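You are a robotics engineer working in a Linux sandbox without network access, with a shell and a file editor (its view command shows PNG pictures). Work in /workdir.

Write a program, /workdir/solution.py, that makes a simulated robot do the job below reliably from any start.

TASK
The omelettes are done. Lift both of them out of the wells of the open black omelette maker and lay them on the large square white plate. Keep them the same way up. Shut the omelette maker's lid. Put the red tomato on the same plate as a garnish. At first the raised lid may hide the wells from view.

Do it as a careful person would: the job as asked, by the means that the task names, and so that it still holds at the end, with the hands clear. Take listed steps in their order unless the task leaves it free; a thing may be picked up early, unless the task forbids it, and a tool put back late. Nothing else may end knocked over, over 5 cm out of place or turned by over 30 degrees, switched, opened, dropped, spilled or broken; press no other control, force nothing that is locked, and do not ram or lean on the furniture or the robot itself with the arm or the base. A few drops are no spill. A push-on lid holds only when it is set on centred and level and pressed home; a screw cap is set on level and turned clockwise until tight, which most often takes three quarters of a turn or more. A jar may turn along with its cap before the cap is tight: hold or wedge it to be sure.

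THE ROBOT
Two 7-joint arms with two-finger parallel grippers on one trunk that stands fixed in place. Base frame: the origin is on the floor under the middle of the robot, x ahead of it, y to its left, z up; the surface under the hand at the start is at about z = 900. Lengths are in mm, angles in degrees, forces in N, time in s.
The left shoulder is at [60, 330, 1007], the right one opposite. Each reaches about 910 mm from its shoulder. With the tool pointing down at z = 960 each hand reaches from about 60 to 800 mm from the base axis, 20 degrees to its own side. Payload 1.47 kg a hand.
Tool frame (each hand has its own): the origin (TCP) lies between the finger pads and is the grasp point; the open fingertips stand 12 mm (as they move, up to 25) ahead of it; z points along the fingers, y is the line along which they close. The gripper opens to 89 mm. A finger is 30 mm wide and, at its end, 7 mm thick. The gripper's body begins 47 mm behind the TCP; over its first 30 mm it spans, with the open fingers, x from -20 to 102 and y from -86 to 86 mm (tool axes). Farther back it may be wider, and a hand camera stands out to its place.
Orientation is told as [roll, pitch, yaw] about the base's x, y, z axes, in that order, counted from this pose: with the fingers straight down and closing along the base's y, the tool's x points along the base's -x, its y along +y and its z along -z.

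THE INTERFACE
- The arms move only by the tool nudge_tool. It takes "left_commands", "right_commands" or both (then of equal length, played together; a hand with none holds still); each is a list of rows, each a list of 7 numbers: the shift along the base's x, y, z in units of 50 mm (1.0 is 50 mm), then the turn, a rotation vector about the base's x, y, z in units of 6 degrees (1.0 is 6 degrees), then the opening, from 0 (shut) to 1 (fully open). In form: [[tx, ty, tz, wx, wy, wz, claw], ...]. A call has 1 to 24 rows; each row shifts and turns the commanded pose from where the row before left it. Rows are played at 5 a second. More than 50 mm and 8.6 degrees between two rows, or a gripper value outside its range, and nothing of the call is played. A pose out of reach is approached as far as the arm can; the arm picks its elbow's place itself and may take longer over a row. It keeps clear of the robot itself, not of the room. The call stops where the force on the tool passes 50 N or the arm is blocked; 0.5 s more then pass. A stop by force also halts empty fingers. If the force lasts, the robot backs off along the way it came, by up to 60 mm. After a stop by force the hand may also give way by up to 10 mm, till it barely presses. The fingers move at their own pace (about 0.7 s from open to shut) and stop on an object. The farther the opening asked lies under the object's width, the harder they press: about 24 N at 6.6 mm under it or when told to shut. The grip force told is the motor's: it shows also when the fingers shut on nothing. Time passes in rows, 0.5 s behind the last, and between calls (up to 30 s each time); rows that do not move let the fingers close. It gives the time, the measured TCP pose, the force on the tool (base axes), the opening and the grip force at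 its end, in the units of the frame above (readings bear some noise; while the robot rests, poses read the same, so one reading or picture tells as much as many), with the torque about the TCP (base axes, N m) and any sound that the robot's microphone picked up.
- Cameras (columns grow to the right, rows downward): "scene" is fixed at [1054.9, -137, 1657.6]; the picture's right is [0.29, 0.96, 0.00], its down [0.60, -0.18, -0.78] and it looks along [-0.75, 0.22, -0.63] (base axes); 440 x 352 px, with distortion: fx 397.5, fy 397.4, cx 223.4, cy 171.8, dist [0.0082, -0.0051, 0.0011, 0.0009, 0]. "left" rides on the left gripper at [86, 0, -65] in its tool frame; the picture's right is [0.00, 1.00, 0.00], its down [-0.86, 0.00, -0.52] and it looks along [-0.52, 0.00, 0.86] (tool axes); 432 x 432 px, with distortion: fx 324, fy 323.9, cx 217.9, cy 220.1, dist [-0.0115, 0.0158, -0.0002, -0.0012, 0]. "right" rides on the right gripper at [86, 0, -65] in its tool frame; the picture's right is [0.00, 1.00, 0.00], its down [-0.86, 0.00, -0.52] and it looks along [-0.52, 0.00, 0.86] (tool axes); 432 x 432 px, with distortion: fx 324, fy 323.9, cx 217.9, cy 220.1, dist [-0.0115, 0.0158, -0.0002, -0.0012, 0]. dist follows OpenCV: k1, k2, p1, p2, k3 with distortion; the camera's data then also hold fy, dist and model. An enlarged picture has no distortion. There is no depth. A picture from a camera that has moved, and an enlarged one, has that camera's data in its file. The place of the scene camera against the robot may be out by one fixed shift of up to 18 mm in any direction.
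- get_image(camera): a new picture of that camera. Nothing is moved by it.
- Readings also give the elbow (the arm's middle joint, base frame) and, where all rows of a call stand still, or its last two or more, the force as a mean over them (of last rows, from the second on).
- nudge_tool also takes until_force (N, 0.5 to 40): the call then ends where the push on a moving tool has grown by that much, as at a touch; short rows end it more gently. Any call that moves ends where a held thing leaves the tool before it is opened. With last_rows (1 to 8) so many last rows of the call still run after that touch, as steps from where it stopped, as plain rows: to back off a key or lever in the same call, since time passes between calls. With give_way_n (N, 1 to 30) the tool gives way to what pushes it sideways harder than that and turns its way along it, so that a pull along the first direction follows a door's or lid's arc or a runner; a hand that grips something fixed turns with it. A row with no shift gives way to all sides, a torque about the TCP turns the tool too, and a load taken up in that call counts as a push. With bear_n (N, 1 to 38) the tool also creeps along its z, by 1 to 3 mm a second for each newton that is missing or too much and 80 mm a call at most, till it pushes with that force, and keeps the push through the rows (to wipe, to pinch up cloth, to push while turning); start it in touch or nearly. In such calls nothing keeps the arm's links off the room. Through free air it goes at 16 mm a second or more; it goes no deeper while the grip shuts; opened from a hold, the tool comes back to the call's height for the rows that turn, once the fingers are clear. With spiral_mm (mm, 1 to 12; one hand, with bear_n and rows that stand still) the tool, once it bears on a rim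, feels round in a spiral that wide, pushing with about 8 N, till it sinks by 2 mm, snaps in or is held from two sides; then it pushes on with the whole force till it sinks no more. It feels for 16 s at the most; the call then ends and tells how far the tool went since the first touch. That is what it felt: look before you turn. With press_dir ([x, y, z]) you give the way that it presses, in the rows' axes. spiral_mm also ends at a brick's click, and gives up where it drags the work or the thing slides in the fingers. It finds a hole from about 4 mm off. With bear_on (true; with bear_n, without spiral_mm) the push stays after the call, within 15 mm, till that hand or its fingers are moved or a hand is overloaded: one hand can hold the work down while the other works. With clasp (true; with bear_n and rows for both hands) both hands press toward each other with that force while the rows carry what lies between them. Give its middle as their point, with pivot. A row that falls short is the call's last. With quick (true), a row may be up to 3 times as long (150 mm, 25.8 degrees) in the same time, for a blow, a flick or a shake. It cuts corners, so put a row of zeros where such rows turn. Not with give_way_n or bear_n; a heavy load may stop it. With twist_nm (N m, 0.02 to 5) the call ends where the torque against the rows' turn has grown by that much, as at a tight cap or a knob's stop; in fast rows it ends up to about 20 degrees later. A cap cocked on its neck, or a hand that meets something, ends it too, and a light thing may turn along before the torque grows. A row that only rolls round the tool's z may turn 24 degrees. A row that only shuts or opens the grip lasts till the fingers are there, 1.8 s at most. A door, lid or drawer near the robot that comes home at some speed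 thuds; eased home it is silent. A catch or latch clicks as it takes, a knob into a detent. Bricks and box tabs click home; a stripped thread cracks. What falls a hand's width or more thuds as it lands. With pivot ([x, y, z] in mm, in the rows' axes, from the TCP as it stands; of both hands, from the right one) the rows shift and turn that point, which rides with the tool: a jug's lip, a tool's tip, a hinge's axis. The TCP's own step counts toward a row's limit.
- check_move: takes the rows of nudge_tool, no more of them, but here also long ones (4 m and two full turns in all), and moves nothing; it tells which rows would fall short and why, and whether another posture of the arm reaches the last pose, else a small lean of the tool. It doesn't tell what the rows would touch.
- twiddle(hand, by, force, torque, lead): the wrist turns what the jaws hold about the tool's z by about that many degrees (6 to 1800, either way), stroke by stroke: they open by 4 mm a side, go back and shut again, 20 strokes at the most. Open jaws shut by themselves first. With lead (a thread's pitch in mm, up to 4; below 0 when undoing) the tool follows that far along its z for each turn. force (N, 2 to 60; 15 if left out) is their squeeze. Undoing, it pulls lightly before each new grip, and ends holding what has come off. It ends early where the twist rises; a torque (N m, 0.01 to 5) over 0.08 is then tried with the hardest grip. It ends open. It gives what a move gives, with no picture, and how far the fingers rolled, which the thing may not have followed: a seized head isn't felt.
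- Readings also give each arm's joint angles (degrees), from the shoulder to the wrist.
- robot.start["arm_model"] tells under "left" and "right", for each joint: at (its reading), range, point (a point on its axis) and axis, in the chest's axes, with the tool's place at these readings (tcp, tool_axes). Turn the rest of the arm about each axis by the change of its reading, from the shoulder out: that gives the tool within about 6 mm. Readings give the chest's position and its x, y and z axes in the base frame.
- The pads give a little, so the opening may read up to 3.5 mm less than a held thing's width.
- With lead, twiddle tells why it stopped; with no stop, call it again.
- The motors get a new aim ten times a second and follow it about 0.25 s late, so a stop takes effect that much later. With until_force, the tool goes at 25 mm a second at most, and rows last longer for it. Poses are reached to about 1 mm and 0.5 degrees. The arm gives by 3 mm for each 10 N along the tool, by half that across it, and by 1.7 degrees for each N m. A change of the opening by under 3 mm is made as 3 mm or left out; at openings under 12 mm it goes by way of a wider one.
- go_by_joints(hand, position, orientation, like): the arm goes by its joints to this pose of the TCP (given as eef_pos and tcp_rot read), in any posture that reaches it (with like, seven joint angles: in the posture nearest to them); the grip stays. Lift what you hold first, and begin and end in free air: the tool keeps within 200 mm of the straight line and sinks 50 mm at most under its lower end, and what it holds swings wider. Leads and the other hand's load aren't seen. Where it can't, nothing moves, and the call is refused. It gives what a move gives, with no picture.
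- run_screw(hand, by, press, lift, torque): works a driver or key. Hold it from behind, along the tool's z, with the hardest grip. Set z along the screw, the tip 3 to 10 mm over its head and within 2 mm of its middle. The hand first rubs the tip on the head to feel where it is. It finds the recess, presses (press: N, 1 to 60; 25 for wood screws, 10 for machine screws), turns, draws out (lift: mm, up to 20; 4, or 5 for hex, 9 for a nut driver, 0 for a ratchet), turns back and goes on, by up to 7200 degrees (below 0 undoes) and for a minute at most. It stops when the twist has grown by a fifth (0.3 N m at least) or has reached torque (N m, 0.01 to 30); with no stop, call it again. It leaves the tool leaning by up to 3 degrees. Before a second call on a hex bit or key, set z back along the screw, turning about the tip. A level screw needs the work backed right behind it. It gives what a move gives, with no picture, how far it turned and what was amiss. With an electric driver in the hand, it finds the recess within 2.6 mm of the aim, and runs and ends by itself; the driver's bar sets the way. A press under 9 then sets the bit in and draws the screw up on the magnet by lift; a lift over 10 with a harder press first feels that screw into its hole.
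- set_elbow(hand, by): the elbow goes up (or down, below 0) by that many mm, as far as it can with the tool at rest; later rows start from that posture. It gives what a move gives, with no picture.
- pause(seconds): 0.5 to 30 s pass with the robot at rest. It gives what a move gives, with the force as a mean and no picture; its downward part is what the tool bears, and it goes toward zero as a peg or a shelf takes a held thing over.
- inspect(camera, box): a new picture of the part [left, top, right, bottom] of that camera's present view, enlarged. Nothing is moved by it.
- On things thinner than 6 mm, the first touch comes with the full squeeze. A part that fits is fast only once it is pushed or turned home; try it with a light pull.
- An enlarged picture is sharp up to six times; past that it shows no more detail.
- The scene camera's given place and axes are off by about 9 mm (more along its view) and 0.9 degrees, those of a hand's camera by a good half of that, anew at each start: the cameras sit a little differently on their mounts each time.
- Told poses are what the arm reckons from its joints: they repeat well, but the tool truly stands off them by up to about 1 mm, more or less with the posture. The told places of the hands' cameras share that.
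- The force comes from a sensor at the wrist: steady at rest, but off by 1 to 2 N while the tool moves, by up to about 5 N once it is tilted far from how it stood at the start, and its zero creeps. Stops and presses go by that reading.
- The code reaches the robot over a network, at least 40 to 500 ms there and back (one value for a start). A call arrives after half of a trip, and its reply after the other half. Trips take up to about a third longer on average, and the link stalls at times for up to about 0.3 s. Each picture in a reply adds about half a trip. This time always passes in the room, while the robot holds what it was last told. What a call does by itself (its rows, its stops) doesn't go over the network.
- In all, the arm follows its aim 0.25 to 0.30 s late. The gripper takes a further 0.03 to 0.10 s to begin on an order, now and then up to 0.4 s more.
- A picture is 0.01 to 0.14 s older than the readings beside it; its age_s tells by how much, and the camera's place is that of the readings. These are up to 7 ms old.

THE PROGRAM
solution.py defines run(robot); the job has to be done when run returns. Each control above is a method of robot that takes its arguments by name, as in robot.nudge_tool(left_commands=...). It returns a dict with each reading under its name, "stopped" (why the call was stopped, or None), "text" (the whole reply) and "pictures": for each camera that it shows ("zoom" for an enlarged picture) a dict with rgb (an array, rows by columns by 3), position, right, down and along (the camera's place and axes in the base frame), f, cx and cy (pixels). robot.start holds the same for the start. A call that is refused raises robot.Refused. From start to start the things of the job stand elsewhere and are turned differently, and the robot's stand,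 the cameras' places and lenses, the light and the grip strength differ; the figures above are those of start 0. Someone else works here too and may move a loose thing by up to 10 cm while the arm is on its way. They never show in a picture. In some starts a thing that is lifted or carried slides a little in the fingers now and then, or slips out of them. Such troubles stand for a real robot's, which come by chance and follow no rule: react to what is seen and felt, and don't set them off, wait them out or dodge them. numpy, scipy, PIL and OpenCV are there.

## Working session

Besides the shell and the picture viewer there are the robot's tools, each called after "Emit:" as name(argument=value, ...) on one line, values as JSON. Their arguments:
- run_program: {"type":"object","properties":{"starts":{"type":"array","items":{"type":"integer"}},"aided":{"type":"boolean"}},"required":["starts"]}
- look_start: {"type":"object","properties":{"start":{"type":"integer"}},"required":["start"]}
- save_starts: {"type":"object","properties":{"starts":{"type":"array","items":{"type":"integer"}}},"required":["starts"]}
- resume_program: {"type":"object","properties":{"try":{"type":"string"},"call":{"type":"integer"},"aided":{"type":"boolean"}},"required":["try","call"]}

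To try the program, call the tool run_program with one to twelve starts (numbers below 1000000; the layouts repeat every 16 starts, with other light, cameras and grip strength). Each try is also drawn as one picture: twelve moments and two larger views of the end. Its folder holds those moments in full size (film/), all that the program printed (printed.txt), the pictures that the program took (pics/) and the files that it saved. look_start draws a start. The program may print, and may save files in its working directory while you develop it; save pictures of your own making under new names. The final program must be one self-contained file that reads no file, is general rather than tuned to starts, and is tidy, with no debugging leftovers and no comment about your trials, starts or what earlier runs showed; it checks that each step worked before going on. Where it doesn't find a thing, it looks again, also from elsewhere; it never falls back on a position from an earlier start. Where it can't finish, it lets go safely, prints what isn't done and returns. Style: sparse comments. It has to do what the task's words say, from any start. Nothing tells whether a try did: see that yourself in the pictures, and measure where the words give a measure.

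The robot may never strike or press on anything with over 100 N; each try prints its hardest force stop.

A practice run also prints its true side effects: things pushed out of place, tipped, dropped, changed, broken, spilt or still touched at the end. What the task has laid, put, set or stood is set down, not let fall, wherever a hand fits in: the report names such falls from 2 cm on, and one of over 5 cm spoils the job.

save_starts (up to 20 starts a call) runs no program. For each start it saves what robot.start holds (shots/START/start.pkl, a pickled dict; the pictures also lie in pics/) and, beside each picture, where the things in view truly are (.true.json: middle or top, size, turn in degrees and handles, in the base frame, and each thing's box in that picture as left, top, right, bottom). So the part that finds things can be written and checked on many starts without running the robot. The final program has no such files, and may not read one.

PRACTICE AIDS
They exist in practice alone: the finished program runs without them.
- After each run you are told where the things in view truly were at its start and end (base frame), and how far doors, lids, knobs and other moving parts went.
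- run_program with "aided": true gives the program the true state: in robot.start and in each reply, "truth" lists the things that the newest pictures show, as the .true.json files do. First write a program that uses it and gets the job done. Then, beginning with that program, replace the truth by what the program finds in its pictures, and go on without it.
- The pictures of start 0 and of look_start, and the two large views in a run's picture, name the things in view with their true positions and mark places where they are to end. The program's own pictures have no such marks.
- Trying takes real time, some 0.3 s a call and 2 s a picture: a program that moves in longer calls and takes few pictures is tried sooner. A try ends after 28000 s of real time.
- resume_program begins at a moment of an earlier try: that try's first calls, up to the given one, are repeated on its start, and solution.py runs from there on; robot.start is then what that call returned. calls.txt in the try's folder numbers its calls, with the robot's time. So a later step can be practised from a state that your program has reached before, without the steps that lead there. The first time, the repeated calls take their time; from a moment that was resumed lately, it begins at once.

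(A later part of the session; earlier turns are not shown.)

Emit:
run_program(starts=[7], aided=true)

```text
start 7: the program ran to its end; ended at 152 s after 110 calls; force stops 0; side effects: none; picture: runs/015_start7/film.png
truly, at the start (base frame, mm): omelette middle [625.0, 62.0, 948.0]; square dinner plate middle [500.0, -135.0, 915.0], turned 87.0 degrees; omelette middle [648.0, 162.0, 948.0]; omelette maker lid middle [539.0, 133.0, 1038.0], turned to 99.0 degrees (shut 0.0, open 99.0); tomato middle [417.0, -303.0, 934.0]; omelette maker switch middle [519.0, 138.0, 1032.0], turned to -11.0 degrees (shut -11.0, open 11.0); spinach leaf middle [596.0, -277.0, 979.0], turned -167.0 degrees; spinach leaf middle [609.0, -284.0, 975.0], turned -8.0 degrees; spinach leaf middle [614.0, -285.0, 970.0], turned -38.0 degrees; spinach leaf middle [604.0, -303.0, 968.0], turned -20.0 degrees; spinach leaf middle [603.0, -279.0, 954.0], turned 68.0 degrees; spinach leaf middle [621.0, -315.0, 984.0], turned 131.0 degrees; spinach leaf middle [645.0, -279.0, 988.0], turned -95.0 degrees; spinach leaf middle [628.0, -253.0, 958.0], turned -119.0 degrees; spinach leaf middle [638.0, -289.0, 978.0], turned -87.0 degrees; spinach leaf middle [648.0, -259.0, 971.0], turned 100.0 degrees
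truly, at the end (base frame, mm): omelette middle [518.0, -171.0, 919.0]; square dinner plate middle [501.0, -135.0, 915.0], turned 87.0 degrees; omelette middle [516.0, -100.0, 920.0]; omelette maker lid middle [652.0, 109.0, 970.0], turned to -0.0 degrees (shut 0.0, open 99.0); tomato middle [458.0, -135.0, 942.0]; omelette maker switch middle [650.0, 110.0, 991.0], turned to -11.0 degrees (shut -11.0, open 11.0); small whisk middle [477.0, -479.0, 982.0], turned 91.0 degrees; parsley bunch middle [616.0, 343.0, 962.0], turned 90.0 degrees; omelette maker cord middle [521.0, 429.0, 917.0]; leaf-shaped mat middle [595.0, 308.0, 901.0], its own corners [[809.0, 150.0, 902.0], [746.0, 391.0, 901.0], [505.0, 495.0, 901.0], [474.0, 143.0, 901.0]], 100% lying open; measuring jug middle [496.0, -465.0, 941.0], turned -112.0 degrees; omelette maker middle [668.0, 105.0, 932.0], turned 76.0 degrees; spinach leaf middle [596.0, -277.0, 979.0], turned -167.0 degrees; spinach leaf middle [621.0, -315.0, 984.0], turned 131.0 degrees; spinach leaf middle [604.0, -303.0, 968.0], turned -20.0 degrees; spinach leaf middle [609.0, -284.0, 975.0], turned -8.0 degrees
truly, parts that move: omelette maker lid turns from 0 (shut) to 99 (open) degrees: 99 at the start, -0 to 99 on the way, -0 at the end; omelette maker switch turns from -11 (shut) to 11 (open) degrees: -11 at the start, -11 to -11 on the way, -11 at the end
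obs 1.6 [ 309.8 -324.2 1259.7] F [ 0.2  0.1 -0.1] w 88.8 g 0.0 q [  66.  -47.  -32.   95.  -13.  116. -140.]
overview 12.4 [ 634.5  112.5 1061.1] F [-0.4 -0.2  0.7] w 88.8 g 0.1 q [ 27.  31. -11.  59.   5.  90.   5.]
low 15.6 [624.7  61.6 984.1] F [-0.3 -0.1  0.1] w 55.9 g 0.1 q [ 35.  32. -14.  71.   7.  78.  43.]
tip 937.6 [-0.8 -0.5  7.2] 3.6 28.9
   !! off by 5.0 None [624.1  62.1 993.9] [625.          62.         998.77225575]
lift 41.5 [624.1  62.1 993.9] F [ 0.1  0.2 -0.9] w 28.4 g 2.9 q [ 34.  33. -14.  68.   7.  81.  44.]
over 44.7 [ 518.2 -170.4  970.8] F [-0.1  0.2 -0.5] w 28.4 g 2.7 q [52. 45. -8. 52.  6. 81. 66.]
down tip 911.6
[([518.0, -171.0, 919.0], 934.0), ([648.0, 162.0, 948.0], 960.0)]
low 56.6 [648.2 162.1 984.1] F [ 0.2  0.1 -0.1] w 55.6 g 0.0 q [ 17.  28.  -2.  76.   1.  76. -32.]
tip 938.3 [-0.1  1.6  7.5] 3.4 28.4
   !! off by 6.1 None [646.3 161.2 993. ] [648.         162.         998.77225575]
lift 72.3 [646.3 161.2 993. ] F [ 0.1  0.1 -0.6] w 28.1 g 2.6 q [ 17.  28.  -1.  75.   1.  78. -32.]
over 75.6 [518.3 -97.4 971. ] F [-0.1  0.3 -0.7] w 28.1 g 2.6 q [43. 32.  0. 72. -0. 76. 24.]
down tip 912.4
[([518.0, -171.0, 919.0], 934.0), ([517.0, -100.0, 920.0], 933.0)]
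ready 93.2 [ 482.3  148.7 1188.4] F [ 0.7 -0.2 -0.6] w 48.9 g 0.1 q [ 16. -38.   8. 140. -11.  24. -71.]
pinch 96.4 [ 519.2  139.  1161. ] F [ 0.2 -0.7 -0.4] w 25.9 g 28.2 q [ 13. -29.  10. 139. -13.  16. -69.]
80 [-2.2  0.3 -0.4] 27.5 [ 10. -16.  11. 127. -16.  15. -68.]
60 [1.6 0.3 2.2] 26.5 [  6.  -2.  14. 116. -25.  12. -61.]
   !! off by 3.7 None [ 706.1   96.6 1101.8] [ 705.09026461   95.49406097 1098.42673338]
40 [5.1 0.8 6.6] 26.5 [  7.  11.  12. 106. -36.  10. -53.]
   !! off by 5.4 None [ 746.9   87.6 1045.2] [ 744.04508802   86.25735026 1040.86520574]
20 [ 9.1 -0.4  4.8] 27.3 [  4.  25.  19.  89. -24.  29. -67.]
10 [ 6.9 -0.6  2.8] 27.3 [  6.  35.  20.  75. -21.  44. -72.]
landed 5.7
lid -0.0
tom1 129.2 [ 417.6 -302.7 1040.2] F [ 0.  -0.1  0. ] w 88.8 g 0.1 q [ 46. -29. -33. 127. -16.  78. -71.]
   76 75.9 0.1
   73 72.9 0.2
   70 69.9 0.0
   67 67.2 1.4
   64 65.1 5.5
tlift 140.1 [ 417.1 -303.2  985.3] F [ 0.5 -0.4 -1.6] w 64.8 g 5.2 q [ 45. -28. -36. 135. -17.  69. -71.]
   ** moved tomato [417.0, -303.0, 934.0] [459.0, -135.0, 967.0]
tdown 146.1 [ 459.3 -134.4  949.3] F [-0.2 -0.2  0.1] w 65.1 g 4.7 q [ 54.  -4. -28. 124.  -2.  60. -62.]
   ** moved tomato [459.0, -135.0, 967.0] [458.0, -135.0, 942.0]
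```

```bash
cd /workdir; ls; ls dev runs; cat dev/aided.py
```

```text
dev
pics
runs
shots
solution.py
start0
dev:
aided.py
e1.py
e10.py
e2.py
e3.py
e4.py
e5.py
e6.py
e7.py
e8.py
e9.py
geo.py
lib.py
mk.sh
sheet.py
sheet_left.png
sheet_right.png
sheet_scene.png
show.py
t1.py
t2.py
v.png

runs:
002_start0
003_start0
004_start0
005_start0
006_start0
007_start0
008_start0
009_start0
010_start0
011_start0
012_start0
013_start0
014_start0
015_start7
import math, pickle
import numpy as np, cv2
from scipy.spatial.transform import Rotation as Rot

UP = np.array([0.0, 0.0, 1.0])
DOWN = np.diag([-1.0, 1.0, -1.0])
TABLE = 900.0
def unit(a): return a / np.linalg.norm(a)
def rot(axis, deg): return Rot.from_rotvec(unit(np.asarray(axis, float)) * math.radians(deg)).as_matrix()
def tool(yaw): return rot(UP, yaw) @ DOWN
def heading(deg): return np.array([math.cos(math.radians(deg)), math.sin(math.radians(deg)), 0.0])
def at(p, z): return np.array([p[0], p[1], z], float)
def reach(w): return math.sqrt(55 ** 2 - (w / 2 - 9) ** 2) - 30.0

class Arm:
    def __init__(s, bot, side):
        s.bot, s.side = bot, side
        s.opening = 89.0
        s.shoulder = np.array(bot.last['chest position']) + bot.last['arm_model'][side]['point'][0]
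    def read(s, k): return np.array(s.bot.last[f'{s.side}_{k}'], float)
    p = property(lambda s: s.read('eef_pos'))
    R = property(lambda s: Rot.from_euler('xyz', s.read('tcp_rot'), degrees=True).as_matrix() @ DOWN)
    width = property(lambda s: float(s.read('width')))
    grip = property(lambda s: float(s.read('grip_force')))
    force = property(lambda s: s.read('wrist_force'))
    tip = property(lambda s: s.p + s.R[:, 2] * reach(s.width))
    def stretch(s, p, R):
        d = p - 247 * R[:, 2] - s.shoulder
        a = d @ R[:, 2]
        return math.hypot(a, math.sqrt(d @ d - a * a) - 76)
    def leaned(s, p, R, limit=632):
        axis = np.cross(p - s.shoulder, UP)
        for deg in range(46):
            Q = rot(axis, deg) @ R
            if s.stretch(p, Q) <= limit: break
        return Q
    def rows(s, way, step, turn, start=None):
        p, R = start or (s.p, s.R); out = []
        for q, Q in way:
            w = np.degrees(Rot.from_matrix(Q @ R.T).as_rotvec())
            n = max(1, math.ceil(max(np.linalg.norm(q - p) / step, np.linalg.norm(w) / turn)))
            out += [[*((q - p) / n / 50), *(w / n / 6), s.opening / 89]] * n
            p, R = q, Q
        return out
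    def play(s, rows, **kw):
        for i in range(0, len(rows), 24):
            r = s.bot.call('nudge_tool', **{s.side + '_commands': np.array(rows[i:i + 24], float).tolist()}, **kw)
            if r['stopped']: return r['stopped']
    def move(s, *way, step=35, turn=7, start=None, **kw):
        r = s.play(s.rows(way, step, turn, start), **kw)
        e = np.linalg.norm(s.p - way[-1][0])
        if not kw and (r or e > 3): print('   !! off by %.1f' % e, r, s.p, way[-1][0])
        return r
    def shift(s, d, **kw): return s.move((s.p + d, s.R), **kw)
    def jaws(s, mm, n=1, **kw):
        s.opening = float(np.clip(mm, 0, 89))
        return s.play([[0, 0, 0, 0, 0, 0, s.opening / 89]] * n, **kw)
    def say(s, tag):
        r = s.bot.last
        print(tag, r['clock'], s.p, 'F', s.force, 'w', s.width, 'g', s.grip, 'q', s.read('joint angles').round())

class Bot:
    def __init__(s, robot):
        s.robot, s.last, s.pics, s.log = robot, robot.start, {}, []
        s.left, s.right = Arm(s, 'left'), Arm(s, 'right')
        s.truth = {}
        s.note(robot.start)
        for c, p in robot.start['pictures'].items(): s.keep('start_' + c, p, robot.start)
    def note(s, r):
        if r.get('truth'):
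            oms = [t for t in r['truth'] if t['name'] == 'omelette']
            for t in r['truth']:
                old = s.truth.get(t['name'])
                if old and t['name'] in ('tomato', 'square dinner plate', 'omelette maker') and np.linalg.norm(np.subtract(old['centre'], t['centre'])) > 8:
                    print('   ** moved', t['name'], old['centre'], t['centre'])
                s.truth[t['name']] = t
            s.oms = oms
    def call(s, name, **kw):
        r = getattr(s.robot, name)(**kw)
        if 'left_eef_pos' in r:
            s.last = r; s.log.append((r['clock'], r['left_joint angles'], r['right_joint angles']))
            if 'heard' in r['text']: print('   heard', r['clock'], r['text'].split('heard')[1][:40])
        return r
    def keep(s, name, p, r):
        p = dict(p); p['truth'] = r.get('truth'); p['state'] = {k: v for k, v in s.last.items() if k not in ('pictures', 'text', 'truth')}
        s.pics[name] = p
    def pic(s, cam, name):
        r = s.robot.get_image(camera=cam); s.note(r)
        s.keep(name, r['pictures'][cam], r)

def run(robot):
    b = Bot(robot)
    try: job(b)
    finally:
        b.pics['log'] = b.log
        pickle.dump(b.pics, open('pics.pkl', 'wb'))

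def job(b):
    L, Rr = b.left, b.right
    def maker():
        t = b.truth['omelette maker lid']; h = math.degrees(math.atan2(t['axis'][0], -t['axis'][1]))
        return np.array(t['pivot']), h, heading(h), heading(h + 90)
    def plate(): return np.array(b.truth['square dinner plate']['centre'])
    def observe():
        p = at(plate() + [-190, -190, 0], 1260)
        Rr.move((p, rot([1, 0, 0], 15) @ tool(-5)))
    observe(); b.pic('right', 'obs0'); Rr.say('obs')
    piv, h, u, v = maker()
    def M(a, c, z): return at(piv + a * u + c * v, z)
    def pose(p, yaw): return p, L.leaned(p, tool(yaw))
    L.move(pose(M(-190, 0, 1260), h)); b.pic('left', 'behind0')
    L.move(pose(M(-150, -30, 1240), h + 90)); b.pic('left', 'turn')
    L.move(pose(M(-70, -30, 1215), h + 180)); b.pic('left', 'turned')
    L.move(pose(M(30, -20, 1205), h + 180), pose(M(65, -10, 1140), h + 180), pose(M(68, 0, 1060), h + 180)); L.say('overview')
    b.pic('left', 'overview'); b.pic('scene', 's_overview')
    for side in (-1, 1):
        n = 'AB'[side > 0]
        c = M(70, 51 * side, 0); yaw = h + 180 - 35 * side
        L.opening = 56
        L.move(pose(at(c, 1025), yaw)); b.pic('left', n + 'hover')
        t = min(b.oms, key=lambda t: np.linalg.norm(np.subtract(t['centre'], c)[:2])); c = np.array(t['centre'])
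        L.move(pose(at(c, 962 + reach(56)), yaw)); b.pic('left', n + 'low'); L.say('low')
        for w in range(56, 27, -4):
            L.jaws(w, 5, bear_n=7)
        print('tip %.1f' % L.tip[2], L.force, L.grip, L.width)
        z = 974 + reach(28)
        L.move(pose(at(c, z), yaw), step=8); L.say('lift'); b.pic('left', n + 'lift')
        pc = plate(); goal = pc + [18, 36 * side, 0]; gy = 180 - 20 * side
        r = L.move(pose(M(70, -135, z), yaw), pose(at(goal, z - 28), gy), step=25)
        L.say('over'); b.pic('left', n + 'over'); b.pic('right', n + 'obs'); b.pic('scene', 's_' + n + 'over')
        goal = plate() + [18, 36 * side, 0]
        L.move(pose(at(goal, z - 32), gy))
        L.move(pose(at(goal, 925), gy), step=3, until_force=1.2); print('down tip %.1f' % L.tip[2])
        L.opening = 52; L.shift(1.0 * UP)
        L.move(pose(at(goal + [-20, 0, 0], 1030), gy)); b.pic('left', n + 'placed')
        print([(t['centre'], t['top_z']) for t in b.oms])
        if side < 0: L.move(pose(M(70, -150, 1025), h + 180))
    L.opening = 50
    L.move(pose(M(-100, -230, 1130), 130), pose(M(-190, -120, 1240), 70), pose(M(-190, 0, 1250), h)); b.pic('left', 'behind1'); b.pic('right', 'obs1')
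    piv, h, u, v = maker()
    def grip(th, phi, depth=12):
        t = math.radians(th); e = u * math.cos(t) + UP * math.sin(t); n = -u * math.sin(t) + UP * math.cos(t)
        R = rot(v, -phi) @ tool(h + 90)
        return piv + 204 * e + 8 * n + R[:, 2] * (depth - 24.5), R
    L.move((M(-150, 0, 1235), rot(v, -25) @ tool(h + 90)), grip(99, 55, -35)); b.pic('left', 'ready'); L.say('ready')
    L.move(grip(99, 55), step=8); L.jaws(0); L.say('pinch')
    prev = grip(99, 55); f0 = L.force
    for seg in ([90, 80], [70, 60], [50, 40], [30, 20], [14, 10]):
        way = [grip(th, min(55, th + 20)) for th in seg]
        L.move(*way, step=14, turn=4, start=prev); prev = way[-1]
        print(seg[-1], L.force - f0, L.width, L.read('joint angles').round())
    L.move(grip(-2, 20), step=3, until_force=5, start=prev); b.pic('left', 'landed'); print('landed', b.truth['omelette maker lid']['now'])
    for w in range(29, 50, 3): L.jaws(w)
    L.shift(-60 * L.R[:, 2]); b.pic('left', 'shut')
    L.move(pose(M(20, 0, 1130), h + 45), pose(M(-80, 0, 1180), h)); b.pic('left', 'shut2'); b.pic('scene', 's_shut')
    print('lid', b.truth['omelette maker lid']['now'])
    L.move(pose(M(-170, 60, 1240), h))
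    t = np.array(b.truth['tomato']['centre'])
    Rr.move((at(t + [-80, 0, 0], 1200), tool(-10))); b.pic('right', 'tom0')
    yaw = -90 if t[0] < plate()[0] + 40 else -170
    t = np.array(b.truth['tomato']['centre'])
    Rr.move((at(t, 1130), tool(yaw / 2)), (at(t, 1040), tool(yaw))); b.pic('right', 'tom1'); Rr.say('tom1')
    t = np.array(b.truth['tomato']['centre'])
    Rr.move((at(t, 995), tool(yaw))); b.pic('right', 'tom2')
    t = np.array(b.truth['tomato']['centre'])
    Rr.move((at(t, 995), tool(yaw)), (at(t, 940), tool(yaw)), step=12); b.pic('right', 'tom3')
    for w in range(76, 55, -3):
        Rr.jaws(w); print('  ', w, Rr.width, Rr.grip)
        if Rr.grip > 3: break
    z = 985 if yaw == -90 else 1060
    Rr.move((at(t, z), tool(yaw)), step=12); Rr.say('tlift')
    goal = plate() + [-42, 0, 0]
    Rr.move((at(goal, z), tool(-90)), (at(goal, 975), tool(-90)), step=25); b.pic('right', 'tomover'); b.pic('left', 'tomobs')
    Rr.move((at(goal, 935), tool(-90)), step=2, until_force=2); Rr.say('tdown')
    Rr.jaws(80)
    Rr.shift(90 * UP); b.pic('right', 'tomplaced')
    observe(); b.pic('right', 'obs2'); b.pic('scene', 's_end')
```

```bash
cd /workdir; cat dev/geo.py; cat dev/show.py; cat shots/0/pics/*scene*.true.json | head -150
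```

```text
import numpy as np, cv2, pickle, glob, math
def load(n):
    d=sorted(glob.glob(f'/workdir/runs/{int(n):03d}_*'))[0]
    return pickle.load(open(d+'/pics.pkl','rb'))
def project(p,X):
    X=np.asarray(X,float)-p['position']
    z=X@p['along']; x=X@p['right']/z; y=X@p['down']/z
    d=p.get('dist')
    if d is not None:
        k1,k2,p1,p2,k3=d; r=x*x+y*y; k=1+r*(k1+r*(k2+r*k3))
        x,y=x*k+2*p1*x*y+p2*(r+2*x*x), y*k+p1*(r+2*y*y)+2*p2*x*y
    return np.stack([p['cx']+p['f']*x,p['cy']+p.get('fy',p['f'])*y],-1)
def rays(p,uv):
    uv=np.asarray(uv,float).reshape(-1,1,2)
    K=np.array([[p['f'],0,p['cx']],[0,p.get('fy',p['f']),p['cy']],[0,0,1]])
    d=p.get('dist'); n=cv2.undistortPoints(uv,K,None if d is None else np.asarray(d,float))[:,0]
    return n[:,:1]*p['right']+n[:,1:]*p['down']+p['along']
def onz(p,uv,z):
    r=rays(p,uv); return p['position']+r*((z-p['position'][2])/r[:,2:])
def ortho(p,o,ex,ey,w,h,s):
    g=np.stack(np.meshgrid(np.arange(int(w*s))/s,np.arange(int(h*s))/s),-1)
    X=np.asarray(o)+g[...,:1]*ex+g[...,1:]*ey
    m=project(p,X).astype(np.float32)
    return cv2.remap(p['rgb'],m[...,0],m[...,1],cv2.INTER_CUBIC)
def tri(obs):
    A=np.zeros((3,3));b=np.zeros(3)
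    for p,uv in obs:
        r=rays(p,uv)[0]; r/=np.linalg.norm(r); M=np.eye(3)-np.outer(r,r); A+=M;b+=M@p['position']
    return np.linalg.solve(A,b)
import sys,pickle,cv2,numpy as np,glob
d=sorted(glob.glob(f'/workdir/runs/{int(sys.argv[1]):03d}_*'))[0]
P=pickle.load(open(glob.glob(d+'/**/pics.pkl',recursive=True)[0],'rb'))
names=[n for n in sys.argv[3:] if n in P] or list(P); H=int(sys.argv[2])
ims=[]
for n in names:
    im=P[n]['rgb'][:,:,::-1]
    im=cv2.resize(im,(int(im.shape[1]*H/im.shape[0]),H),interpolation=cv2.INTER_AREA if H<im.shape[0] else cv2.INTER_CUBIC)
    im=np.ascontiguousarray(im); cv2.putText(im,n,(3,16),0,0.55,(0,0,255),2); ims.append(im)
rows=[[]]
for im in ims:
    if sum(i.shape[1] for i in rows[-1])+im.shape[1]>1400: rows.append([])
    rows[-1].append(im)
rows=[np.hstack(r) for r in rows]; W=max(r.shape[1] for r in rows)
cv2.imwrite('/workdir/dev/v.png',np.vstack([np.pad(r,((0,0),(0,W-r.shape[1]),(0,0))) for r in rows]))
print({n:P[n]['rgb'].shape for n in names})
{"time_s": 0.0, "things": [{"name": "omelette", "centre": [575.0, 162.0, 948.0], "corners": [[526.0, 143.0, 950.0], [576.0, 131.0, 947.0], [624.0, 183.0, 944.0], [573.0, 194.0, 948.0]], "top_z": 961.0, "box": [271, 244, 314, 277]}, {"name": "square dinner plate", "centre": [446.0, -34.0, 915.0], "size": [248.0, 248.0, 26.0], "yaw": 89.0, "tilt": 2, "foot_top_z": [897.0, 934.0], "box": [137, 206, 246, 290]}, {"name": "omelette", "centre": [598.0, 262.0, 948.0], "corners": [[557.0, 297.0, 945.0], [608.0, 220.0, 947.0], [640.0, 228.0, 948.0], [588.0, 305.0, 946.0]], "top_z": 960.0, "box": [321, 239, 354, 278]}, {"name": "omelette maker lid", "centre": [489.0, 234.0, 1038.0], "handles": [[475.0, 236.0, 1156.0]], "moves": "turns", "axis": [-0.22, -0.97, -0.01], "pivot": [518.0, 228.0, 954.0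], "now": 99.0, "shut_open": [0.0, 99.0], "box": [261, 146, 361, 238]}, {"name": "tomato", "centre": [389.0, -233.0, 934.0], "corners": [[356.0, -227.0, 938.0], [382.0, -266.0, 938.0], [423.0, -235.0, 934.0], [396.0, -200.0, 938.0]], "top_z": 967.0, "box": [86, 228, 116, 259]}, {"name": "omelette maker switch", "centre": [469.0, 238.0, 1032.0], "handles": [[465.0, 239.0, 1022.0]], "moves": "turns", "axis": [-0.22, -0.97, -0.01], "pivot": [471.0, 238.0, 1032.0], "now": -11.0, "shut_open": [-11.0, 11.0]}, {"name": "spinach leaf", "centre": [546.0, -177.0, 979.0], "size": [42.0, 24.0, 6.0], "yaw": -167.0, "tilt": 14, "foot_top_z": [972.0, 985.0], "box": [125, 273, 138, 289]}, {"name": "spinach leaf", "centre": [559.0, -184.0, 975.0], "size": [63.0, 38.0, 7.0], "yaw": -8.0, "tilt": 8, "foot_top_z": [968.0, 982.0], "box": [122, 280, 139, 290]}, {"name": "spinach leaf", "centre": [564.0, -185.0, 970.0], "size": [66.0, 41.0, 7.0], "yaw": -38.0, "tilt": 14, "foot_top_z": [959.0, 980.0]}, {"name": "spinach leaf", "centre": [554.0, -203.0, 968.0], "size": [58.0, 37.0, 6.0], "yaw": -20.0, "tilt": 8, "foot_top_z": [960.0, 975.0]}, {"name": "spinach leaf", "centre": [553.0, -179.0, 954.0], "size": [66.0, 44.0, 8.0], "yaw": 68.0, "tilt": 33, "foot_top_z": [937.0, 972.0], "box": [138, 280, 149, 290]}, {"name": "spinach leaf", "centre": [571.0, -215.0, 984.0], "size": [64.0, 38.0, 7.0], "yaw": 131.0, "tilt": 12, "foot_top_z": [975.0, 993.0], "box": [102, 282, 126, 302]}, {"name": "spinach leaf", "centre": [595.0, -179.0, 988.0], "size": [58.0, 37.0, 8.0], "yaw": -95.0, "tilt": 28, "foot_top_z": [970.0, 1006.0], "box": [117, 289, 149, 309]}, {"name": "spinach leaf", "centre": [578.0, -153.0, 958.0], "size": [40.0, 28.0, 9.0], "yaw": -119.0, "tilt": 54, "foot_top_z": [936.0, 980.0], "box":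 [140, 289, 153, 295]}, {"name": "spinach leaf", "centre": [588.0, -189.0, 978.0], "size": [56.0, 42.0, 7.0], "yaw": -87.0, "tilt": 13, "foot_top_z": [968.0, 989.0], "box": [120, 307, 134, 312]}, {"name": "spinach leaf", "centre": [599.0, -159.0, 971.0], "size": [59.0, 35.0, 6.0], "yaw": 100.0, "tilt": 6, "foot_top_z": [964.0, 977.0], "box": [134, 292, 159, 312]}]}
```

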